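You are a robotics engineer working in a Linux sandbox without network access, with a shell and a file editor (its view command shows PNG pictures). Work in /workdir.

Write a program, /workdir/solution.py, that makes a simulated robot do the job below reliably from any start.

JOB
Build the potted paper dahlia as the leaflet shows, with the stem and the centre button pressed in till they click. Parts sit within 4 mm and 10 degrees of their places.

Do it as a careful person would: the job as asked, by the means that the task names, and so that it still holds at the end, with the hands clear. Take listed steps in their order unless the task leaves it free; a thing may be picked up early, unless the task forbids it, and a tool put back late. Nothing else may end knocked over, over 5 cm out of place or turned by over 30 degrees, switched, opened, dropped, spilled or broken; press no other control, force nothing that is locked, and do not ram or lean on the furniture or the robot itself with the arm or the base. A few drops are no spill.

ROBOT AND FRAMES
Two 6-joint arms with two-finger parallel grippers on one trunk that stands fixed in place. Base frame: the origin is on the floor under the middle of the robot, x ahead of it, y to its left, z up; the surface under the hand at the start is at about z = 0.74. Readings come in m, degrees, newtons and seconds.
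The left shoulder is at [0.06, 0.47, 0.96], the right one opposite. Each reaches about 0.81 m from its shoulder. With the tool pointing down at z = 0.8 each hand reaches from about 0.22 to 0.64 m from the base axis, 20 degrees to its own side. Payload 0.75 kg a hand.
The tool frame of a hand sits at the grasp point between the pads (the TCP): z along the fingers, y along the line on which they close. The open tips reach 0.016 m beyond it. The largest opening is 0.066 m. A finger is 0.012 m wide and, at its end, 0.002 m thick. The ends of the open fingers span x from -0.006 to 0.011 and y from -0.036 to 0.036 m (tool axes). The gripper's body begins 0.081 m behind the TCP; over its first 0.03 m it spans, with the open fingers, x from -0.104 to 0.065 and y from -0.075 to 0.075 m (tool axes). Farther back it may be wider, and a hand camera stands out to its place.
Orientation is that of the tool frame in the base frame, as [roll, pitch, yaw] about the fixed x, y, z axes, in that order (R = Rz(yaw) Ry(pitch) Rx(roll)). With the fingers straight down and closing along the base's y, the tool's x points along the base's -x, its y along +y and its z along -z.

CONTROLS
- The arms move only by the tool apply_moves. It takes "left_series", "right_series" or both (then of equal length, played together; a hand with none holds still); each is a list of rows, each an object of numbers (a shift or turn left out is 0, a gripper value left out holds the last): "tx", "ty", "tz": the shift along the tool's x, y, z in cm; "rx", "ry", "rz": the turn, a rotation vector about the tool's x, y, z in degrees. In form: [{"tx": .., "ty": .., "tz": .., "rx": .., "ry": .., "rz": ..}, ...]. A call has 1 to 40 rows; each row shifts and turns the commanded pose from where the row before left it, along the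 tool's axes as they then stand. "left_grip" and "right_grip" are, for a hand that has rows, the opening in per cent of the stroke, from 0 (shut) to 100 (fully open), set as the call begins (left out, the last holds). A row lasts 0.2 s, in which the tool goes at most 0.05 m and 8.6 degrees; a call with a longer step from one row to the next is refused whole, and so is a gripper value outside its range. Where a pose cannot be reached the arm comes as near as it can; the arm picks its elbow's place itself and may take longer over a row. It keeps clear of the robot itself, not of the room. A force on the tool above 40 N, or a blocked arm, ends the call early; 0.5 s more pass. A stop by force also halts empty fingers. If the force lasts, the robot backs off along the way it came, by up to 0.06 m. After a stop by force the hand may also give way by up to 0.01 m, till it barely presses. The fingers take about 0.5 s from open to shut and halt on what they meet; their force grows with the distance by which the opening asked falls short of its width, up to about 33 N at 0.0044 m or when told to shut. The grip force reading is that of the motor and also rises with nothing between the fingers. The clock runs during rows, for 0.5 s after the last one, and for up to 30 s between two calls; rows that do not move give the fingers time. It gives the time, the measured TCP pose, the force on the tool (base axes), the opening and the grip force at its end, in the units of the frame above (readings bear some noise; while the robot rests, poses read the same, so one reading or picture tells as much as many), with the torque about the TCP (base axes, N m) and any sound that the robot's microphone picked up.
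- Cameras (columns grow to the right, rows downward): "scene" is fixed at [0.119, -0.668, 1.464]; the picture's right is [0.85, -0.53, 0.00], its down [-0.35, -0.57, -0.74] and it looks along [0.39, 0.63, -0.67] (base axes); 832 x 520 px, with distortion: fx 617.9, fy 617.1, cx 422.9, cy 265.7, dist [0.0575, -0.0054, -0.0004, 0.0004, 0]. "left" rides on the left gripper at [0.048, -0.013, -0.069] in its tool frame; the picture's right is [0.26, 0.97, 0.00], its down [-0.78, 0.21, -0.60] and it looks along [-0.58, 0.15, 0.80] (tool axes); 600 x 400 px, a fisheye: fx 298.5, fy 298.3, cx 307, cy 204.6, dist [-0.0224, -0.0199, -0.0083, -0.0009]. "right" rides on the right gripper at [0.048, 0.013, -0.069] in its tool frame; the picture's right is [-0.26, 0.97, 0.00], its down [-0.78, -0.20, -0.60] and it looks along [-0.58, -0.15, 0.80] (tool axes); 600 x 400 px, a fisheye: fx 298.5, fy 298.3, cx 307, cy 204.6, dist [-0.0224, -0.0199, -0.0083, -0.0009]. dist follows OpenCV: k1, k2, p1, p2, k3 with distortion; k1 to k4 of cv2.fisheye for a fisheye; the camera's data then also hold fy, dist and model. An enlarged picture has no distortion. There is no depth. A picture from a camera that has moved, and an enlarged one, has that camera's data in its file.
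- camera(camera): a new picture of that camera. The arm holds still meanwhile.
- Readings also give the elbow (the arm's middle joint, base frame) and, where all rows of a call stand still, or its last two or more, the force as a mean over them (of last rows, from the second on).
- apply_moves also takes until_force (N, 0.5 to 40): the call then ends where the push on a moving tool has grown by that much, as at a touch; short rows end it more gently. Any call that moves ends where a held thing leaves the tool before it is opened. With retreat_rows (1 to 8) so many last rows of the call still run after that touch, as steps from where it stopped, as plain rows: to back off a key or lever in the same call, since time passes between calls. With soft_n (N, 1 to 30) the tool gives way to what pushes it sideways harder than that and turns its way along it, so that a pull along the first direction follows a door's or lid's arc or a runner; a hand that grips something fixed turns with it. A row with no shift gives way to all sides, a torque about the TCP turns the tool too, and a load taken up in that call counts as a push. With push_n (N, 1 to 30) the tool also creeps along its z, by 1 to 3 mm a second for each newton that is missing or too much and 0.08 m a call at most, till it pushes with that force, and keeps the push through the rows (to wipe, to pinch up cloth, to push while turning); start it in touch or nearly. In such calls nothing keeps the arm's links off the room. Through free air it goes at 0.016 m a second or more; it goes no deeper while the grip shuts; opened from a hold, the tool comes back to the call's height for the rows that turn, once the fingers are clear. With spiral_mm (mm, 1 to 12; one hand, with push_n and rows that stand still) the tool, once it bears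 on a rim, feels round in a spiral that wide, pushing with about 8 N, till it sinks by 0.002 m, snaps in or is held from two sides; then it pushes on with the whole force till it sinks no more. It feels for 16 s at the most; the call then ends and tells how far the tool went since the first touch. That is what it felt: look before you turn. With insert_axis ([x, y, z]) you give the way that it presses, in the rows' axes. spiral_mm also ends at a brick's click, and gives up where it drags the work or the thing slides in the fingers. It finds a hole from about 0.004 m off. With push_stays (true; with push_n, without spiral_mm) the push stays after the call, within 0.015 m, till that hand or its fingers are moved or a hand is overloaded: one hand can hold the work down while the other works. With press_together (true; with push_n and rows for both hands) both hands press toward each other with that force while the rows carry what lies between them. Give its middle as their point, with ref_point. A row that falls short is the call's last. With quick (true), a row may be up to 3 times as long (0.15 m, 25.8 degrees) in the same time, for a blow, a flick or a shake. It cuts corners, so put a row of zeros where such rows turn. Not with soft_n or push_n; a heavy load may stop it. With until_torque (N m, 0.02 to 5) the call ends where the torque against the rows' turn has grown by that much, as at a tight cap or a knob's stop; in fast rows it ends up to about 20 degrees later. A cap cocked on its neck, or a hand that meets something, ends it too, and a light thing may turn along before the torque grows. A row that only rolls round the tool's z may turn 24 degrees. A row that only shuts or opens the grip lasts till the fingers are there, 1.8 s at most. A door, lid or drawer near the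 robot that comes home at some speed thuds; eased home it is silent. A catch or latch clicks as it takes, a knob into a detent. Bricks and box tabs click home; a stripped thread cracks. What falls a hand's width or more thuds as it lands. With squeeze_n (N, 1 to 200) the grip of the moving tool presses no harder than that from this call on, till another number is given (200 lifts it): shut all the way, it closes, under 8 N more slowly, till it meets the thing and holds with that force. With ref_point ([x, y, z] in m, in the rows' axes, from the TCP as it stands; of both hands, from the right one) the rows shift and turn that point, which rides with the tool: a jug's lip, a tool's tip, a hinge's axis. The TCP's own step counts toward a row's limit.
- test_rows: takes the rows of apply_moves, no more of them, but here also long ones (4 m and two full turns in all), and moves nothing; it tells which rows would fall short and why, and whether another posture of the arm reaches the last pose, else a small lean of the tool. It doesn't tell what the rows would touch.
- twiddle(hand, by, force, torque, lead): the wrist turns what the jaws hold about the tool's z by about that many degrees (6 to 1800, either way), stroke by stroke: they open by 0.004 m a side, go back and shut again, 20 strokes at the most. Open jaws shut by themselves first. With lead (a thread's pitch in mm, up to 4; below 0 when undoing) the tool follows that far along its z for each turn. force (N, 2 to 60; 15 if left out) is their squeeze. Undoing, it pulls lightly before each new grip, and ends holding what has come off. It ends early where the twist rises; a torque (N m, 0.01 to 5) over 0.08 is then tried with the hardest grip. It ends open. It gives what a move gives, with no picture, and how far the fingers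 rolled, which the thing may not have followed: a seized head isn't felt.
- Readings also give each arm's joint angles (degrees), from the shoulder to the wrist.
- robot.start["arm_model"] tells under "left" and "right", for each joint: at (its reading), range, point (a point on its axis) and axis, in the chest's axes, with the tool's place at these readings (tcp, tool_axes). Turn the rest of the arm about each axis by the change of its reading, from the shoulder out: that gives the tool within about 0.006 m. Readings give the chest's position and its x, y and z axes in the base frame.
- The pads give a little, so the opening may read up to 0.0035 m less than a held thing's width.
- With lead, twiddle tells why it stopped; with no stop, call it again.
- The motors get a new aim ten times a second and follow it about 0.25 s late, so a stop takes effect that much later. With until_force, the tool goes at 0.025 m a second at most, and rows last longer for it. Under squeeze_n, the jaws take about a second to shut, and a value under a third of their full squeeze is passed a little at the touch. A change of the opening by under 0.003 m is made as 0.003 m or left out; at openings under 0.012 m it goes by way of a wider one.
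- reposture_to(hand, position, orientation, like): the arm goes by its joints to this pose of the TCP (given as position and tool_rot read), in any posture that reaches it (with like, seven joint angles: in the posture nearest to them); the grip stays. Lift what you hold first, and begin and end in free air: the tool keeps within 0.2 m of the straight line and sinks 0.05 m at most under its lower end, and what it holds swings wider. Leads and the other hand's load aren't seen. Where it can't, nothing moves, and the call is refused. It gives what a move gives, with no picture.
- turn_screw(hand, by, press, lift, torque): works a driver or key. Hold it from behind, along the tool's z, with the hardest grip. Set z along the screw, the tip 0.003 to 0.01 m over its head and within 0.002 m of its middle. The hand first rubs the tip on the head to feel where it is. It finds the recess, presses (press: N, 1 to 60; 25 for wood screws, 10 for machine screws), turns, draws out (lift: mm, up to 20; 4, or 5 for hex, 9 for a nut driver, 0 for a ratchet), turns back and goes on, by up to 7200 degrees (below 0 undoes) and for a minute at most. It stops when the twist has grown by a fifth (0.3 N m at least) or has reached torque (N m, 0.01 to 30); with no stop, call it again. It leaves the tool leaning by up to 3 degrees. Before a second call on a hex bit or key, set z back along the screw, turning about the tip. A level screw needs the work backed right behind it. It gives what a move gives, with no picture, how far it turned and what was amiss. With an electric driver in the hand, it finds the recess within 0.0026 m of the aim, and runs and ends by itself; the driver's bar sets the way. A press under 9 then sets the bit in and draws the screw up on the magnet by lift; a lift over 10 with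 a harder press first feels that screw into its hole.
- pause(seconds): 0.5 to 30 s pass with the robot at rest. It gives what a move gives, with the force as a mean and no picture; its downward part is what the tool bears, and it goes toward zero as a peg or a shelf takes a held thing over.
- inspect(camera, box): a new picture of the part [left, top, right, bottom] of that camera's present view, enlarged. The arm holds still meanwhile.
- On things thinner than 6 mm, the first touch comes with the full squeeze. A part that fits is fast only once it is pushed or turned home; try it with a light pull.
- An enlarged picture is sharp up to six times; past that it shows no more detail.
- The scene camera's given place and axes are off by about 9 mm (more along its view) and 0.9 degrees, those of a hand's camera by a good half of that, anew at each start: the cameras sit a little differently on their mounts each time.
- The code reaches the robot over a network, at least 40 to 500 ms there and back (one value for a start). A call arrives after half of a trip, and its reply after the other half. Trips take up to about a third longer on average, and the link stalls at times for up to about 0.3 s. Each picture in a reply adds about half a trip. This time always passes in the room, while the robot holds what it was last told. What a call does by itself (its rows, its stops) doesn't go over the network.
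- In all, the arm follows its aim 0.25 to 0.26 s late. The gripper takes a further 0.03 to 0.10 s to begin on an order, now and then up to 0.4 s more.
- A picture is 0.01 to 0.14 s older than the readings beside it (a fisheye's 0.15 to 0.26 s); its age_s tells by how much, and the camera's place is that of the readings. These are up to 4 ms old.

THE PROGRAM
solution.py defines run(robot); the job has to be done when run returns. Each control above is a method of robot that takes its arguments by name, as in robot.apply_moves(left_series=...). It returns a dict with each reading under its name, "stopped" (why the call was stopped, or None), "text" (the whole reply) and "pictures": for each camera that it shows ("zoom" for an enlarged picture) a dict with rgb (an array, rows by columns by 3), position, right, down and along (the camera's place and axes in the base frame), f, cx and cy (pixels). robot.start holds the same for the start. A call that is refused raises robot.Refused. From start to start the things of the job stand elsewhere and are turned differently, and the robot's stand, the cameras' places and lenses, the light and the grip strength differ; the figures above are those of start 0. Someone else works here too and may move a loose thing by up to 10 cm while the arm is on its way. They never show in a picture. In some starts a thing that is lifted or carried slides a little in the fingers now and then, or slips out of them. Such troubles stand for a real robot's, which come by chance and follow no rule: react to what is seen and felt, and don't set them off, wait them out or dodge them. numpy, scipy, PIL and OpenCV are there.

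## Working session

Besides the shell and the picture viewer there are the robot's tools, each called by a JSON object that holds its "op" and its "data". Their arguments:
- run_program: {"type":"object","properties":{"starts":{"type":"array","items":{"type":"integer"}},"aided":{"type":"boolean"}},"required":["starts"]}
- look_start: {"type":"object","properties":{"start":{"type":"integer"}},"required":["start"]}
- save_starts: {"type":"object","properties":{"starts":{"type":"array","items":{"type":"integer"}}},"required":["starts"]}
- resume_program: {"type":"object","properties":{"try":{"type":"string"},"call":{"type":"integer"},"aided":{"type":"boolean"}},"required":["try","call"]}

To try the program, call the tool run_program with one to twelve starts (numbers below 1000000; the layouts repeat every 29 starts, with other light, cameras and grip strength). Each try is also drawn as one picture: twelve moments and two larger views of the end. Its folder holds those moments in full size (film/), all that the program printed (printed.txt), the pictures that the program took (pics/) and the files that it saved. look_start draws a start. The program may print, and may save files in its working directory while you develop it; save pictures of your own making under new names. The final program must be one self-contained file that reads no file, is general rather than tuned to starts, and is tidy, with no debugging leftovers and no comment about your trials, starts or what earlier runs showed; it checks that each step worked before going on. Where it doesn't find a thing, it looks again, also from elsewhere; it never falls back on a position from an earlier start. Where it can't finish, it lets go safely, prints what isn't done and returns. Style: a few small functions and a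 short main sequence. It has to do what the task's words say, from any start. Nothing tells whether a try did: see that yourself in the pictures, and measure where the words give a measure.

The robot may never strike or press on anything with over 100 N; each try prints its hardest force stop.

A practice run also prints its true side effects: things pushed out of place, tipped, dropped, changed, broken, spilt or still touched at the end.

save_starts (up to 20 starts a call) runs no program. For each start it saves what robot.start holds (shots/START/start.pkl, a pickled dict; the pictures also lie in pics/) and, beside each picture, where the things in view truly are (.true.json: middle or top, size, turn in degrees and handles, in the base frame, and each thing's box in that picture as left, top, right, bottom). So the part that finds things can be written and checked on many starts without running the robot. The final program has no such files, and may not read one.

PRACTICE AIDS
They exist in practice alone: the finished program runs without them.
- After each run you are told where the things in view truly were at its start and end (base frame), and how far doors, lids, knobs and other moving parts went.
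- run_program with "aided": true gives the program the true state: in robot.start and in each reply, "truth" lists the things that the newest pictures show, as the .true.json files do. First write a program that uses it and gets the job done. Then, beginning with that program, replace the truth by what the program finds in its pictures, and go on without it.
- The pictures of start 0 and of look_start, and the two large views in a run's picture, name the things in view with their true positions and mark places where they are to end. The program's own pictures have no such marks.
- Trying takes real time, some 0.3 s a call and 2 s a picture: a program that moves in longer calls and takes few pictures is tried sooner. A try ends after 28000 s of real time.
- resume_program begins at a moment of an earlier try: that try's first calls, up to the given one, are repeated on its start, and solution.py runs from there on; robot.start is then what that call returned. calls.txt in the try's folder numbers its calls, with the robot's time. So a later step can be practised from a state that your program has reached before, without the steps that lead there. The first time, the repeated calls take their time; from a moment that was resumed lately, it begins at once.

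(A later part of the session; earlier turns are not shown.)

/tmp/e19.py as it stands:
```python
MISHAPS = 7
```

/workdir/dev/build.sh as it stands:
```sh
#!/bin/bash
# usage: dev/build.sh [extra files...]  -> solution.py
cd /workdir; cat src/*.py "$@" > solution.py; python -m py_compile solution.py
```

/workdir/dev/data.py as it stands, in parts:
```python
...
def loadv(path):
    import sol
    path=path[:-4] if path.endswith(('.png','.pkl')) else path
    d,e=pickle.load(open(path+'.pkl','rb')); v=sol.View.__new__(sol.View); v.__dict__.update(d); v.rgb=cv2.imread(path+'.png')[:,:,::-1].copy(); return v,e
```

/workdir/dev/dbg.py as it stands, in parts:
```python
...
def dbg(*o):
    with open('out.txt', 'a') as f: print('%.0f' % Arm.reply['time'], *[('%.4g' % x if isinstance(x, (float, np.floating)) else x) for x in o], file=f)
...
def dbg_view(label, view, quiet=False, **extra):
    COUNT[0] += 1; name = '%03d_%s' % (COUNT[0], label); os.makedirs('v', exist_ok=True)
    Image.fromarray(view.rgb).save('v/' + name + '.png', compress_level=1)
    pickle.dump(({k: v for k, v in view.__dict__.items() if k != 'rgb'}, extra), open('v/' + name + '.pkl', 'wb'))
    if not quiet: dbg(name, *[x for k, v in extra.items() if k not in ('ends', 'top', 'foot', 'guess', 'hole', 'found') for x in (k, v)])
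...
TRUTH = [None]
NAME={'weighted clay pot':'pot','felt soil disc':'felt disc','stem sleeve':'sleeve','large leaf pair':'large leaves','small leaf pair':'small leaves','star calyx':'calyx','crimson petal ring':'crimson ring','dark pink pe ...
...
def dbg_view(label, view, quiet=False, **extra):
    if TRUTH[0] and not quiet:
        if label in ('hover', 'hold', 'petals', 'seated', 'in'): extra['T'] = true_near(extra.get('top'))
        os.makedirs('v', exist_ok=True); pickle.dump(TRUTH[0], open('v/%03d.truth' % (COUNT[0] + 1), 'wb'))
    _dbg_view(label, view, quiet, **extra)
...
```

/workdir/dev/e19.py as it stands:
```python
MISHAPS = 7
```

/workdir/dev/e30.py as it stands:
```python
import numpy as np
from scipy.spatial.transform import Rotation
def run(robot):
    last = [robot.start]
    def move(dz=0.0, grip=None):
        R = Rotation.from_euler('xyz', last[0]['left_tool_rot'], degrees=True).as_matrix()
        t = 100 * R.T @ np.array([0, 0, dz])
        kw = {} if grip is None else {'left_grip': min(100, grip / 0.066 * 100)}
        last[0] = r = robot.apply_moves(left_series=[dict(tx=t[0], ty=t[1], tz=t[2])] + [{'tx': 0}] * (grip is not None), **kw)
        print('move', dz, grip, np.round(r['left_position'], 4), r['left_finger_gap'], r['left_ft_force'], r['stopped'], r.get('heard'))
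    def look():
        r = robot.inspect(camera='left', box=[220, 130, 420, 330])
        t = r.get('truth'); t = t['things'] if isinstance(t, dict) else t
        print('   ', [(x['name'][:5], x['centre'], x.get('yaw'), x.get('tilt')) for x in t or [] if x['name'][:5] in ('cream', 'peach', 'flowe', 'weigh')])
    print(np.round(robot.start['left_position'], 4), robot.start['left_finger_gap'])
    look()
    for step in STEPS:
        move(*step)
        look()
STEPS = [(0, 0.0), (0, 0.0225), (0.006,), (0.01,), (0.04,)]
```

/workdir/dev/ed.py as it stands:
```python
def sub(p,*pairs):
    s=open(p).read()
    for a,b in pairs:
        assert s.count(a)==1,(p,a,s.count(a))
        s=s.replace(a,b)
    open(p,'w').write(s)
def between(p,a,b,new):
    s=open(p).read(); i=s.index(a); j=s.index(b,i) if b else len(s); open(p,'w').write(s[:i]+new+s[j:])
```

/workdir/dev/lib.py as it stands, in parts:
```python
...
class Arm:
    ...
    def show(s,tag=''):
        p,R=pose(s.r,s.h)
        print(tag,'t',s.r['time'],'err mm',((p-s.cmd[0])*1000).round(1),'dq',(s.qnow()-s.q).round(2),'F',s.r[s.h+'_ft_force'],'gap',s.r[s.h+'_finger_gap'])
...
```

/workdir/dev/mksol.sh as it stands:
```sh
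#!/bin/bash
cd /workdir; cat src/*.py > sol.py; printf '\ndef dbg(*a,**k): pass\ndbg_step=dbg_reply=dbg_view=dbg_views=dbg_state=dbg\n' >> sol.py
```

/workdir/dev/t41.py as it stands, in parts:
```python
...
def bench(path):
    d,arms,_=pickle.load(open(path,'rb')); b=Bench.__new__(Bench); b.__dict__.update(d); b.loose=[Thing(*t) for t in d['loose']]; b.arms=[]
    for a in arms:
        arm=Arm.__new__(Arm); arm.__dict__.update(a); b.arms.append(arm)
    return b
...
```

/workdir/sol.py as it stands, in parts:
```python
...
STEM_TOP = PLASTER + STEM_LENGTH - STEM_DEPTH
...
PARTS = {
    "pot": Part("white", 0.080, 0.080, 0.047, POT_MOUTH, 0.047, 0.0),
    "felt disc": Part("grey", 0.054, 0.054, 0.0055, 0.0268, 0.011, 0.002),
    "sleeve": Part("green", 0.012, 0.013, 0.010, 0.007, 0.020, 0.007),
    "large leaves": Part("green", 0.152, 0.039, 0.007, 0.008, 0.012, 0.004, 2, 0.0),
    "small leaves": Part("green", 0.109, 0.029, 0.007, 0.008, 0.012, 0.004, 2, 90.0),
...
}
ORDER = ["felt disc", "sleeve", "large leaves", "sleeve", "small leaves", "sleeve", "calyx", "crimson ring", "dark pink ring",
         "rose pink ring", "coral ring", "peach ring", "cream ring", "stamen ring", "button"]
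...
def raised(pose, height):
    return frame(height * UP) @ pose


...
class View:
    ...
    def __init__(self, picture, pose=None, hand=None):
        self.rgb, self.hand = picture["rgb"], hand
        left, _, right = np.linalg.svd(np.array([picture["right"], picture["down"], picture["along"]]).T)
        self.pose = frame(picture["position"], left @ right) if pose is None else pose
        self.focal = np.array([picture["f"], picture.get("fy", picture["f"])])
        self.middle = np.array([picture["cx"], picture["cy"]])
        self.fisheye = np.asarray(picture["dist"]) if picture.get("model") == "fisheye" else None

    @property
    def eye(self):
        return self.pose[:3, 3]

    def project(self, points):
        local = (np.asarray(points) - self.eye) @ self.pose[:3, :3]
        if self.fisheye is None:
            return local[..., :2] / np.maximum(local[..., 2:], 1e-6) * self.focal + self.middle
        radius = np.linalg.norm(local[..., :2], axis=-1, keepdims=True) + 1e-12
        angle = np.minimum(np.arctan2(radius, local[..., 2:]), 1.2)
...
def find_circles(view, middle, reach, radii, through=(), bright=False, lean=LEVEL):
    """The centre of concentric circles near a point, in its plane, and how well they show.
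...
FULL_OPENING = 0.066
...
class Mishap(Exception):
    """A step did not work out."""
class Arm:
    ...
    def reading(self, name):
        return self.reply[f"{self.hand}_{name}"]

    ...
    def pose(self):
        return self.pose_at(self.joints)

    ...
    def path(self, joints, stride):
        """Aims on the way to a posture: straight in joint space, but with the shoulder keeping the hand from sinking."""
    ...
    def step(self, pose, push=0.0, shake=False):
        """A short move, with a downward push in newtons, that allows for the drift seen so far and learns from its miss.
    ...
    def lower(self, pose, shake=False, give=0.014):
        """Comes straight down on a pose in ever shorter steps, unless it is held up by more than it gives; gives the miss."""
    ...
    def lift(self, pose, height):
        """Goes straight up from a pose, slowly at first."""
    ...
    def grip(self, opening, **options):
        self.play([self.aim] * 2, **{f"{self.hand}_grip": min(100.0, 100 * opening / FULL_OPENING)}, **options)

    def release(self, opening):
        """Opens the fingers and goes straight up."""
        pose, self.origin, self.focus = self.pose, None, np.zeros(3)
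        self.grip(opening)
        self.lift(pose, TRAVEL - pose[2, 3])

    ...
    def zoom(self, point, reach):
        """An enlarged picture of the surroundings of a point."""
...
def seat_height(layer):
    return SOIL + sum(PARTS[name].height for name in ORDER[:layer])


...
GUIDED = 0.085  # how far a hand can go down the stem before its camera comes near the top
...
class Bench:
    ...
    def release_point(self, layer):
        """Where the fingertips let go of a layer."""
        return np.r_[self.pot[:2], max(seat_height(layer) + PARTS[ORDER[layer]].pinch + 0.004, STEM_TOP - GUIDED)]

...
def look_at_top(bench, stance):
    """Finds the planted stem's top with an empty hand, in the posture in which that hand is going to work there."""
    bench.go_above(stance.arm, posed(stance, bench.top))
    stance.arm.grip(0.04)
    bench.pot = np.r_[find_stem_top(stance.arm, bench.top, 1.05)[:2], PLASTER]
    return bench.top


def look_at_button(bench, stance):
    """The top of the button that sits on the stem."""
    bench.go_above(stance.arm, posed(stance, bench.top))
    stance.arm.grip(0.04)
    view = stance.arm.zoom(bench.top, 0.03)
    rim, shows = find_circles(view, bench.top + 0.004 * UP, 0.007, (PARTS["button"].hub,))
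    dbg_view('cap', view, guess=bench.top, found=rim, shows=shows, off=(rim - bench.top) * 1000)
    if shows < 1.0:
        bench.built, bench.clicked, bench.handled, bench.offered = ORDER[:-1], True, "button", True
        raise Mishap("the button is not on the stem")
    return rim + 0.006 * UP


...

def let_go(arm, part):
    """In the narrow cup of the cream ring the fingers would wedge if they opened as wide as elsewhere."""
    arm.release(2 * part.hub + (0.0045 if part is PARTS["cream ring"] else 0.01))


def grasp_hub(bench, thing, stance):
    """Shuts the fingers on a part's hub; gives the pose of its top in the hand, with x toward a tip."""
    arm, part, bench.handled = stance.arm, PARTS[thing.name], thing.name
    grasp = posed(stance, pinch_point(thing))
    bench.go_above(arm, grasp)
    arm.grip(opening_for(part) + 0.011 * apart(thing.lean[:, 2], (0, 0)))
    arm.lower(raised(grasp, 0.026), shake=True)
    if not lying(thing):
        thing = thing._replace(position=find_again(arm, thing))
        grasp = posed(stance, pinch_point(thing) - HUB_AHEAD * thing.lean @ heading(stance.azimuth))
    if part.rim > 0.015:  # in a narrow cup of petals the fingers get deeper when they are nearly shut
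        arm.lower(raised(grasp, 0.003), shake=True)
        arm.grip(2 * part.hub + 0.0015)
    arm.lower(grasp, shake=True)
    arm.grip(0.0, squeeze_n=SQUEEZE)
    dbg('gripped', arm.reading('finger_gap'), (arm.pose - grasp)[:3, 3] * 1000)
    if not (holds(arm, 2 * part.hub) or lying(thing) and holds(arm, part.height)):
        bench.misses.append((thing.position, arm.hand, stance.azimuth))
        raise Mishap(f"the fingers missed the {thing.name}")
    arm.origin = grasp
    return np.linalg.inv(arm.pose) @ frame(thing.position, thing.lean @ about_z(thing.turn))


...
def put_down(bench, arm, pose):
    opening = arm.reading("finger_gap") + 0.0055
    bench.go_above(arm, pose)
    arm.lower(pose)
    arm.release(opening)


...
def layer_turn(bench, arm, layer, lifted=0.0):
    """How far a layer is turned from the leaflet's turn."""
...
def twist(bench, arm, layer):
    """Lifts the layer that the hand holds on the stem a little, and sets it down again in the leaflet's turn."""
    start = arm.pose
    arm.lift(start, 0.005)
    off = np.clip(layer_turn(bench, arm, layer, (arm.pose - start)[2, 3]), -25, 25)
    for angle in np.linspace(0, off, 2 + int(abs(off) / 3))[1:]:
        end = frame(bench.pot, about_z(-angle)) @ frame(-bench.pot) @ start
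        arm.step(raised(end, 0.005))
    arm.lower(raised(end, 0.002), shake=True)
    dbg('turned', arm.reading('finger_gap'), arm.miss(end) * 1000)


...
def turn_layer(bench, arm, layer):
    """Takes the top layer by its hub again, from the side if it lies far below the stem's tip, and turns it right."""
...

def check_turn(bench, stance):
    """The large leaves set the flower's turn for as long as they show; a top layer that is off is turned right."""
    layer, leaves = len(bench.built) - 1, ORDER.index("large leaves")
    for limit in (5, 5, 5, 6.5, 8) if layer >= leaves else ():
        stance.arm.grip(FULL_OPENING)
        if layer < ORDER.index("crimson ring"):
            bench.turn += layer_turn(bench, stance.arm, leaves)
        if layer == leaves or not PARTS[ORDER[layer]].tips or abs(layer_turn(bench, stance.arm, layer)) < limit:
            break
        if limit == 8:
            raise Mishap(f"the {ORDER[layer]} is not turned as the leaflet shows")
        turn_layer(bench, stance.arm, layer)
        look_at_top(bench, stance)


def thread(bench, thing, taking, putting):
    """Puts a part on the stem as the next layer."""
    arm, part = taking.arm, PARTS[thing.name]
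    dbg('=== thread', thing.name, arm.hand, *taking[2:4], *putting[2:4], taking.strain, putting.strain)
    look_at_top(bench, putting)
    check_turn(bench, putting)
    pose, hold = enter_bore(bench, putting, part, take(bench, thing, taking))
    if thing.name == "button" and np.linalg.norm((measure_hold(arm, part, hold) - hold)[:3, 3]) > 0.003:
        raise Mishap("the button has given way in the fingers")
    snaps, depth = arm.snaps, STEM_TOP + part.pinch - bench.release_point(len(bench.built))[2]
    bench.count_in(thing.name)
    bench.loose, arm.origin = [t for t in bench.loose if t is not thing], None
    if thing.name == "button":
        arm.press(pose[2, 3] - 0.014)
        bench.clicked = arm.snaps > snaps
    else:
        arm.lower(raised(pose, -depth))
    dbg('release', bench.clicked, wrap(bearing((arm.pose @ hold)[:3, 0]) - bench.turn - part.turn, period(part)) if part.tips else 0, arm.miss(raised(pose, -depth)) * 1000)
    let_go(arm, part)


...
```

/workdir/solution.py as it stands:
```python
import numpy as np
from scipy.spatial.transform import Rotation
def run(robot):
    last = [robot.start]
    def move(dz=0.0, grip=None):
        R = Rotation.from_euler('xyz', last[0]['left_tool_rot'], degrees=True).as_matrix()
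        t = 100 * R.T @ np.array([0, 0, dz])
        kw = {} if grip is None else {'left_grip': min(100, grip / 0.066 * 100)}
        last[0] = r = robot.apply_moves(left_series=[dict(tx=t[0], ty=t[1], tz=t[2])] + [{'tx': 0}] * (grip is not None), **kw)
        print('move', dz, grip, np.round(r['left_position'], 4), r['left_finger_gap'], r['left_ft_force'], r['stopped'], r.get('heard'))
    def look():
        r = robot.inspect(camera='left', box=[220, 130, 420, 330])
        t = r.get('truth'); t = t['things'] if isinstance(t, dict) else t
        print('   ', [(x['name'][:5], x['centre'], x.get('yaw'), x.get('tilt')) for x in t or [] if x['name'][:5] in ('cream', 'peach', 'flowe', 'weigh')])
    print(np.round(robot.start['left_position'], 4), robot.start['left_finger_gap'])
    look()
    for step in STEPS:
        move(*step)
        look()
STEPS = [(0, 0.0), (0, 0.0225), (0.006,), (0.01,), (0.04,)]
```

{"op": "resume_program", "data": {"try": "045_start155", "call": 1434, "aided": true}}

```text
start 155: the program ran to its end; ended at 1910 s after 11 calls; force stops 0; side effects: none; picture: runs/049_start155/film.png
truly, at the start (base frame, m): weighted clay pot middle [0.494, 0.061, 0.765], turned -91.0 degrees; felt soil disc middle [0.401, 0.107, 0.745], turned -165.0 degrees; stem sleeve middle [0.292, 0.024, 0.75], turned 104.0 degrees; large leaf pair middle [0.647, 0.253, 0.746], turned 106.0 degrees; stem sleeve middle [0.377, -0.041, 0.75], turned 92.0 degrees; small leaf pair middle [0.464, -0.171, 0.746], turned -98.0 degrees; stem sleeve middle [0.331, 0.033, 0.75], turned -142.0 degrees; star calyx middle [0.394, 0.196, 0.746], turned 6.0 degrees; crimson petal ring middle [0.374, 0.312, 0.745], turned -91.0 degrees; dark pink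 petal ring middle [0.575, -0.193, 0.746], turned -71.0 degrees; rose pink petal ring middle [0.365, -0.165, 0.748], turned -68.0 degrees; coral petal ring middle [0.512, 0.235, 0.749], turned 143.0 degrees; peach petal ring middle [0.443, -0.049, 0.749], turned 93.0 degrees; cream petal ring middle [0.594, 0.049, 0.749], turned -82.0 degrees; stamen ring middle [0.325, -0.268, 0.745], turned 81.0 degrees; flower stem middle [0.618, 0.13, 0.858], turned -3.0 degrees
truly, at the end (base frame, m): weighted clay pot middle [0.494, 0.061, 0.765], turned -91.0 degrees; felt soil disc middle [0.495, 0.061, 0.795], turned 180.0 degrees; stem sleeve middle [0.495, 0.06, 0.874], turned 144.0 degrees; large leaf pair middle [0.494, 0.061, 0.827], turned 135.0 degrees; stem sleeve middle [0.495, 0.061, 0.811], turned 98.0 degrees; small leaf pair middle [0.494, 0.06, 0.858], turned -135.0 degrees; stem sleeve middle [0.495, 0.061, 0.843], turned -108.0 degrees; crimson petal ring middle [0.495, 0.061, 0.901], turned -75.0 degrees; dark pink petal ring middle [0.495, 0.061, 0.912], turned -91.0 degrees; rose pink petal ring middle [0.495, 0.061, 0.924], turned -81.0 degrees; coral petal ring middle [0.495, 0.061, 0.935], turned 151.0 degrees; peach petal ring middle [0.495, 0.06, 0.945], turned 89.0 degrees; cream petal ring middle [0.495, 0.06, 0.955], turned -24.0 degrees; stamen ring middle [0.325, -0.268, 0.745], turned 81.0 degrees; flower stem middle [0.494, 0.061, 0.866], turned 1.0 degrees; centre button middle [0.535, 0.329, 0.749], turned -49.0 degrees
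[0.4856 0.0538 0.9768] 0.0213
    [('weigh', [0.494, 0.061, 0.765], -91.0, 0), ('peach', [0.495, 0.061, 0.946], 89.0, 0), ('cream', [0.494, 0.06, 0.964], -26.0, 5), ('flowe', [0.494, 0.061, 0.866], 1.0, 0)]
move 0 0.0 [0.4848 0.053  0.9779] 0.0068 [2.1, -2.7, 0.4] None None
    [('weigh', [0.494, 0.061, 0.765], -91.0, 0), ('peach', [0.495, 0.06, 0.946], 89.0, 0), ('cream', [0.495, 0.06, 0.956], -24.0, 0), ('flowe', [0.495, 0.06, 0.867], 1.0, 0)]
move 0 0.0225 [0.4851 0.0532 0.9784] 0.023 [1.6, -3.3, -0.3] None None
    [('weigh', [0.494, 0.061, 0.765], -91.0, 0), ('peach', [0.495, 0.06, 0.945], 89.0, 0), ('cream', [0.495, 0.06, 0.955], -24.0, 0), ('flowe', [0.494, 0.061, 0.866], 1.0, 0)]
move 0.006 None [0.4848 0.0532 0.9815] 0.023 [0.1, -0.3, -2.7] None None
    [('weigh', [0.494, 0.061, 0.765], -91.0, 0), ('peach', [0.495, 0.06, 0.945], 89.0, 0), ('cream', [0.495, 0.06, 0.955], -24.0, 0), ('flowe', [0.494, 0.061, 0.866], 1.0, 0)]
move 0.01 None [0.485  0.0532 0.9899] 0.023 [0.8, -0.9, -1.6] None None
    [('weigh', [0.494, 0.061, 0.765], -91.0, 0), ('peach', [0.495, 0.06, 0.945], 89.0, 0), ('cream', [0.495, 0.06, 0.955], -24.0, 0), ('flowe', [0.494, 0.061, 0.866], 1.0, 0)]
move 0.04 None [0.4841 0.0533 1.0363] 0.023 [-0.2, 1.4, -1.1] None None
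    [('weigh', [0.494, 0.061, 0.765], -91.0, 0), ('peach', [0.495, 0.06, 0.945], 89.0, 0), ('cream', [0.495, 0.06, 0.955], -24.0, 0), ('flowe', [0.494, 0.061, 0.866], 1.0, 0)]
```

```bash
cd /workdir; sed -i 's/^STEPS = .*/STEPS = [(0, 0.0185), (0.006,), (0.01,), (0.04,)]/' dev/e30.py; cp dev/e30.py solution.py; python - <<'E'
import re,glob
for d in sorted(glob.glob('runs/039_*')+glob.glob('runs/04[24]_*')):
    if d.endswith(('039_start97','117')): continue
    L=[l for l in open(d+'/out.txt') if re.search('seated|regrip|turned|=== |MISHAP',l)]
    for i,l in enumerate(L):
        if 'regrip' in l and 'regrip' not in L[i-1]:
            name=re.search(r'name (\w+)',L[i-1]).group(1); s='%s %s %s'%(d[5:],name,re.search(r'off (\S+)',L[i-1]).group(1))
            for m in L[i:i+6]:
                if 'regrip' in m: s+=' | g %s'%m.split(')')[-1].strip()
                elif 'seated' in m and name in m.split(' T ')[0]:
                    z=re.search(r'TRUE \w+ \[.* (\d+)\]',m); s+=' | %s z%s'%(re.search(r'off (\S+)',m).group(1),z and z.group(1))
                elif '===' in m: break
            print(s[:170])
E
```

```text
039_start102 coral -12.22 | g 0.0162 [0.98 0.23 0.08] | -12.3 z938 | 1.346 z935
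039_start87 calyx 8 | g 0.017 [ 0.08  0.6  -0.63] | 9 z892 | -0.5 z891
039_start89 rose 5.849 | g 0.0164 [ 0.37 -0.68  1.03] | 14.57 z926 | 0.3786 z924
039_start89 cream -5.142 | g 0.0162 [1.16 1.02 1.12] | -1.048 z957 | 1.551 z955
039_start95 small 10 | g 0.0155 [-0.21 -0.01  0.38] | 10 z863 | -1.5 z859
039_start96 cream -5.45 | g 0.0163 [-0.3   0.04  0.14] | 5.567 z958 | 0.8378 z955
039_start98 small 5 | g 0.0154 [ 0.18  0.45 -0.09] | 5.5 z862 | 1.5 z859
042_start121 calyx 7 | g 0.0172 [ 0.02 -0.45 -0.49] | 6 z896 | -0.5 z891
042_start122 cream -6.705 | g 0.0162 [0.28 0.29 1.06] | -11.91 z957 | 3.788 z955
042_start95 small 7.5 | g 0.0145 [ 0.14 -0.52 -1.68] | 16 z860 | -2.5 z859
042_start95 peach -5.753 | g 0.0162 [ 0.34 -0.32  0.92] | -11.32 z950 | 0.286 z945
042_start97 small -6.5 | g 0.0152 [-1.08  0.18 -1.22] | -19 z861 | 1.5 z859
044_start127 dark -5.362 | g 0.0174 [ 0.98 -0.05  0.66] | -6.157 z915 | 1.502 z912
044_start127 rose -15.71 | g 0.0171 [0.81 0.07 0.86] | -15.36 z927 | 0.9904 z924
044_start127 cream -10.22 | g 0.0162 [0.82 0.04 1.25] | -0.4694 z959 | -12.69 z955 | g 0.0162 [0.82 0.09 1.36] | -0.26 z958
044_start127 cream -12.69 | g 0.0162 [0.82 0.09 1.36] | -0.26 z958 | 1.742 z955
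```

{"op": "resume_program", "data": {"try": "045_start155", "call": 1434, "aided": true}}

```text
start 155: the program ran to its end; ended at 1908 s after 9 calls; force stops 0; side effects: none; picture: runs/050_start155/film.png
truly, at the start (base frame, m): weighted clay pot middle [0.494, 0.061, 0.765], turned -91.0 degrees; felt soil disc middle [0.401, 0.107, 0.745], turned -165.0 degrees; stem sleeve middle [0.292, 0.024, 0.75], turned 104.0 degrees; large leaf pair middle [0.647, 0.253, 0.746], turned 106.0 degrees; stem sleeve middle [0.377, -0.041, 0.75], turned 92.0 degrees; small leaf pair middle [0.464, -0.171, 0.746], turned -98.0 degrees; stem sleeve middle [0.331, 0.033, 0.75], turned -142.0 degrees; star calyx middle [0.394, 0.196, 0.746], turned 6.0 degrees; crimson petal ring middle [0.374, 0.312, 0.745], turned -91.0 degrees; dark pink petal ring middle [0.575, -0.193, 0.746], turned -71.0 degrees; rose pink petal ring middle [0.365, -0.165, 0.748], turned -68.0 degrees; coral petal ring middle [0.512, 0.235, 0.749], turned 143.0 degrees; peach petal ring middle [0.443, -0.049, 0.749], turned 93.0 degrees; cream petal ring middle [0.594, 0.049, 0.749], turned -82.0 degrees; stamen ring middle [0.325, -0.268, 0.745], turned 81.0 degrees; flower stem middle [0.618, 0.13, 0.858], turned -3.0 degrees
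truly, at the end (base frame, m): weighted clay pot middle [0.494, 0.061, 0.765], turned -91.0 degrees; felt soil disc middle [0.495, 0.061, 0.795], turned 180.0 degrees; stem sleeve middle [0.495, 0.061, 0.874], turned 144.0 degrees; large leaf pair middle [0.494, 0.061, 0.827], turned 135.0 degrees; stem sleeve middle [0.495, 0.061, 0.811], turned 98.0 degrees; small leaf pair middle [0.494, 0.06, 0.858], turned -135.0 degrees; stem sleeve middle [0.495, 0.061, 0.843], turned -108.0 degrees; crimson petal ring middle [0.495, 0.061, 0.901], turned -75.0 degrees; dark pink petal ring middle [0.495, 0.061, 0.912], turned -91.0 degrees; rose pink petal ring middle [0.495, 0.061, 0.924], turned -81.0 degrees; coral petal ring middle [0.495, 0.061, 0.935], turned 151.0 degrees; peach petal ring middle [0.495, 0.061, 0.945], turned 89.0 degrees; cream petal ring middle [0.494, 0.061, 0.955], turned -24.0 degrees; stamen ring middle [0.325, -0.268, 0.745], turned 81.0 degrees; flower stem middle [0.494, 0.061, 0.866], turned 1.0 degrees; centre button middle [0.535, 0.329, 0.749], turned -49.0 degrees
[0.4856 0.0538 0.9768] 0.0213
    [('weigh', [0.494, 0.061, 0.765], -91.0, 0), ('peach', [0.495, 0.061, 0.946], 89.0, 0), ('cream', [0.494, 0.06, 0.964], -26.0, 5), ('flowe', [0.494, 0.061, 0.866], 1.0, 0)]
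move 0 0.0185 [0.4848 0.0527 0.9782] 0.0182 [0.3, -0.5, -1.2] None None
    [('weigh', [0.494, 0.061, 0.765], -91.0, 0), ('peach', [0.495, 0.061, 0.945], 89.0, 0), ('cream', [0.494, 0.061, 0.955], -24.0, 0), ('flowe', [0.494, 0.061, 0.866], 1.0, 0)]
move 0.006 None [0.4852 0.053  0.9838] 0.0182 [-0.7, 0.9, -2.3] None None
    [('weigh', [0.494, 0.061, 0.765], -91.0, 0), ('peach', [0.495, 0.061, 0.945], 89.0, 0), ('cream', [0.494, 0.061, 0.955], -24.0, 0), ('flowe', [0.494, 0.061, 0.866], 1.0, 0)]
move 0.01 None [0.4851 0.0534 0.9907] 0.0182 [0.6, -1.8, -2.4] None None
    [('weigh', [0.494, 0.061, 0.765], -91.0, 0), ('peach', [0.495, 0.061, 0.945], 89.0, 0), ('cream', [0.494, 0.061, 0.955], -24.0, 0), ('flowe', [0.494, 0.061, 0.866], 1.0, 0)]
move 0.04 None [0.4848 0.0537 1.0354] 0.0182 [-0.5, 0.7, -1.0] None None
    [('weigh', [0.494, 0.061, 0.765], -91.0, 0), ('peach', [0.495, 0.061, 0.945], 89.0, 0), ('cream', [0.494, 0.061, 0.955], -24.0, 0), ('flowe', [0.494, 0.061, 0.866], 1.0, 0)]
```

```bash
cd /workdir; python - <<'E'
import sys; sys.path.insert(0,'dev')
from ed import *
sub('src/05_kit.py',
 ('''ORDER = ["felt disc"''','''CUPS = ("peach ring", "cream ring")  # whose petals stand so steeply that they leave the fingers little room
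ORDER = ["felt disc"'''))
sub('src/70_bench.py',
 ('''        return np.r_[self.pot[:2], max(seat_height(layer) + PARTS[ORDER[layer]].pinch + 0.004, STEM_TOP - GUIDED)]''',
  '''        drop = 0.007 if ORDER[layer] in CUPS else 0.004
        return np.r_[self.pot[:2], max(seat_height(layer) + PARTS[ORDER[layer]].pinch + drop, STEM_TOP - GUIDED)]'''),
 ('''    @property
    def lost(self):''','''    def count_out(self):
        """Takes the top layer for lost, until a survey shows where it is."""
        self.built, self.handled, self.offered, self.clicked = self.built[:-1], self.built[-1], True, True

    @property
    def lost(self):'''))
sub('src/80_steps.py',
 ('''        bench.built, bench.clicked, bench.handled, bench.offered = ORDER[:-1], True, "button", True
''','''        bench.count_out()
'''),
 ('''def let_go(arm, part):
    """In the narrow cup of the cream ring the fingers would wedge if they opened as wide as elsewhere."""
    arm.release(2 * part.hub + (0.0045 if part is PARTS["cream ring"] else 0.01))
''','''def let_go(arm, name, opening):
    """In a cup of petals the fingers open only a little, and close in again above the hub in case they have wedged."""
    if name in CUPS:
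        arm.grip(2 * PARTS[name].hub + 0.0045)
        arm.lift(arm.pose, 0.01)
        opening = 2 * PARTS[name].hub + 0.0005
    arm.release(opening)
'''),
 ('''    if part.rim > 0.015:  # in a narrow cup of petals the fingers get deeper when they are nearly shut''','''    if thing.name in CUPS:  # there the fingers get deeper when they are nearly shut'''),
 ('''    arm.lower(pose)
    arm.release(opening)''','''    arm.lower(pose)
    let_go(arm, bench.handled, opening)'''),
 ('''    start = arm.pose
    arm.lift(start, 0.005)
''','''    start, rise = arm.pose, 0.009 if ORDER[layer] in CUPS else 0.005
    arm.lift(start, rise)
'''),
 ('''        arm.step(raised(end, 0.005))
    arm.lower(raised(end, 0.002), shake=True)''','''        arm.step(raised(end, rise))
    arm.lower(raised(end, rise - 0.003), shake=True)'''),
 ('''                break
    let_go(arm, part)
''','''                break
    let_go(arm, ORDER[layer], 2 * part.hub + 0.01)
'''),
 (''' * 1000)
    let_go(arm, part)
''',''' * 1000)
    let_go(arm, thing.name, 2 * part.hub + 0.01)
'''),
 ('''def check_turn(bench, stance):
    """The large leaves set the flower's turn for as long as they show; a top layer that is off is turned right."""
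    layer, leaves = len(bench.built) - 1, ORDER.index("large leaves")
    for limit in (5, 5, 5, 6.5, 8) if layer >= leaves else ():
        stance.arm.grip(FULL_OPENING)
        if layer < ORDER.index("crimson ring"):
            bench.turn += layer_turn(bench, stance.arm, leaves)
''','''def lies_on_top(bench, arm, layer):
    """Whether the outline of a layer's hub shows better in its place than that of the hub beneath."""
    view = arm.zoom(np.r_[bench.pot[:2], seat_height(layer + 1)], 0.03)
    own, beneath = (max(find_circles(view, np.r_[bench.pot[:2], seat_height(each + 1) + rise], 0.003, (PARTS[ORDER[each]].hub,))[1]
                        for rise in np.linspace(-0.003, 0.003, 7)) for each in (layer, layer - 1))
    dbg_view('ontop', view, name=ORDER[layer], own=own, beneath=beneath)
    return own > beneath


def check_layer(bench, stance):
    """Makes sure that the top layer is there, and turns it right. The large leaves set the flower's turn for as long as they show."""
    layer, leaves = len(bench.built) - 1, ORDER.index("large leaves")
    for limit in (5, 5, 5, 6.5, 8) if layer >= leaves else ():
        stance.arm.grip(FULL_OPENING)
        if layer < ORDER.index("crimson ring"):
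            bench.turn += layer_turn(bench, stance.arm, leaves)
        elif not lies_on_top(bench, stance.arm, layer):
            bench.count_out()
            raise Mishap(f"the {ORDER[layer]} is not on the stem")
'''),
 ('''    check_turn(bench, putting)''','''    check_layer(bench, putting)'''))
E
dev/mksol.sh; cat > dev/t64.py <<'E'
# lies_on_top on 'top' zooms before the button (stamen there) and before the stamen (stamen missing)
import sys,re; sys.path.insert(0,'/workdir/dev'); from data import *
import sol; from sol import *
np.set_printoptions(precision=2,suppress=True,linewidth=200)
out={}
for d in sorted(glob.glob('runs/036_*')+glob.glob('runs/039_*')+glob.glob('runs/04[24]_*')):
    L=open(d+'/out.txt').read().split('\n')
    for i,l in enumerate(L):
        m=re.search('=== thread (button|stamen)',l)
        if not m or '_top ' not in L[i+1]: continue
        v,e=loadv(d+'/v/'+L[i+1].split()[1])
        s=[max(find_circles(v,np.r_[e['found'][:2],seat_height(each+1)+r],0.003,(PARTS[ORDER[each]].hub,))[1] for r in np.linspace(-.003,.003,7)) for each in (13,12)]
        out.setdefault(m.group(1),[]).append(s)
for k,s in out.items():
    s=np.array(s); print(k,len(s),[np.percentile(x,[0,5,50,95,100]) for x in (s[:,0],s[:,1],s[:,0]-s[:,1])])
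E
python dev/t64.py
```

```text
stamen 51 [array([0.37, 0.4 , 0.55, 0.62, 0.64]), array([1.48, 1.51, 2.44, 2.55, 2.6 ]), array([-2.05, -2.01, -1.88, -1.11, -1.06])]
button 42 [array([1.32, 1.49, 1.62, 1.73, 1.86]), array([0.55, 0.62, 0.7 , 0.86, 0.89]), array([0.69, 0.72, 0.89, 1.05, 1.13])]
```

```bash
cd /workdir; cat > dev/e31.py <<'E'


_let_go = let_go
def let_go(arm, name, opening):
    if name not in CUPS or arm.pose[2, 3] < 0.9: return _let_go(arm, name, opening)
    def peek(label):
        arm.zoom(arm.pose[:3, 3], 0.02); t = TRUTH[0]; t = t['things'] if isinstance(t, dict) else t
        dbg('LG', label, name.split()[0], 'z %.1f' % (arm.pose[2, 3] * 1000), 'gap', arm.reading('finger_gap'), [(round(x['centre'][2] * 1000), x['yaw'], x['tilt']) for x in t if NAME.get(x['name']) == name])
    peek('held')
    arm.grip(2 * PARTS[name].hub + 0.0045); arm.lift(arm.pose, 0.01)
    peek('risen')
    arm.release(2 * PARTS[name].hub + 0.0005)

_check_layer = check_layer; DONE = set()
def check_layer(bench, stance):
    name = bench.built[-1] if bench.built else None
    if name in CUPS and name not in DONE:
        DONE.add(name); layer = len(bench.built) - 1; part, turn0 = PARTS[name], bench.turn
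        rng = np.random.default_rng(int(bench.pot[0] * 1e5))
        stance.arm.grip(FULL_OPENING); dbg('FIRST', name, layer_turn(bench, stance.arm, layer))
        try:
            for k in range(12 if name == 'cream ring' else 4):
                extra = 0.0015 * (k % 2); bench.turn = turn0 + rng.uniform(-22, 22)
                PARTS[name] = part._replace(pinch=part.pinch + extra)
                dbg('CYCLE', name, extra, bench.turn + part.turn)
                turn_layer(bench, stance.arm, layer); look_at_top(bench, stance); stance.arm.grip(FULL_OPENING)
                on = lies_on_top(bench, stance.arm, layer)
                dbg('RESULT', name, extra, on, layer_turn(bench, stance.arm, layer))
                if not on: break
        finally:
            PARTS[name], bench.turn = part, turn0
    _check_layer(bench, stance)
E
dev/build.sh dev/dbg.py dev/e19.py dev/e31.py && python -m pyflakes solution.py 2>/dev/null | grep -v redefinition | head
```

```text
(no output)
```

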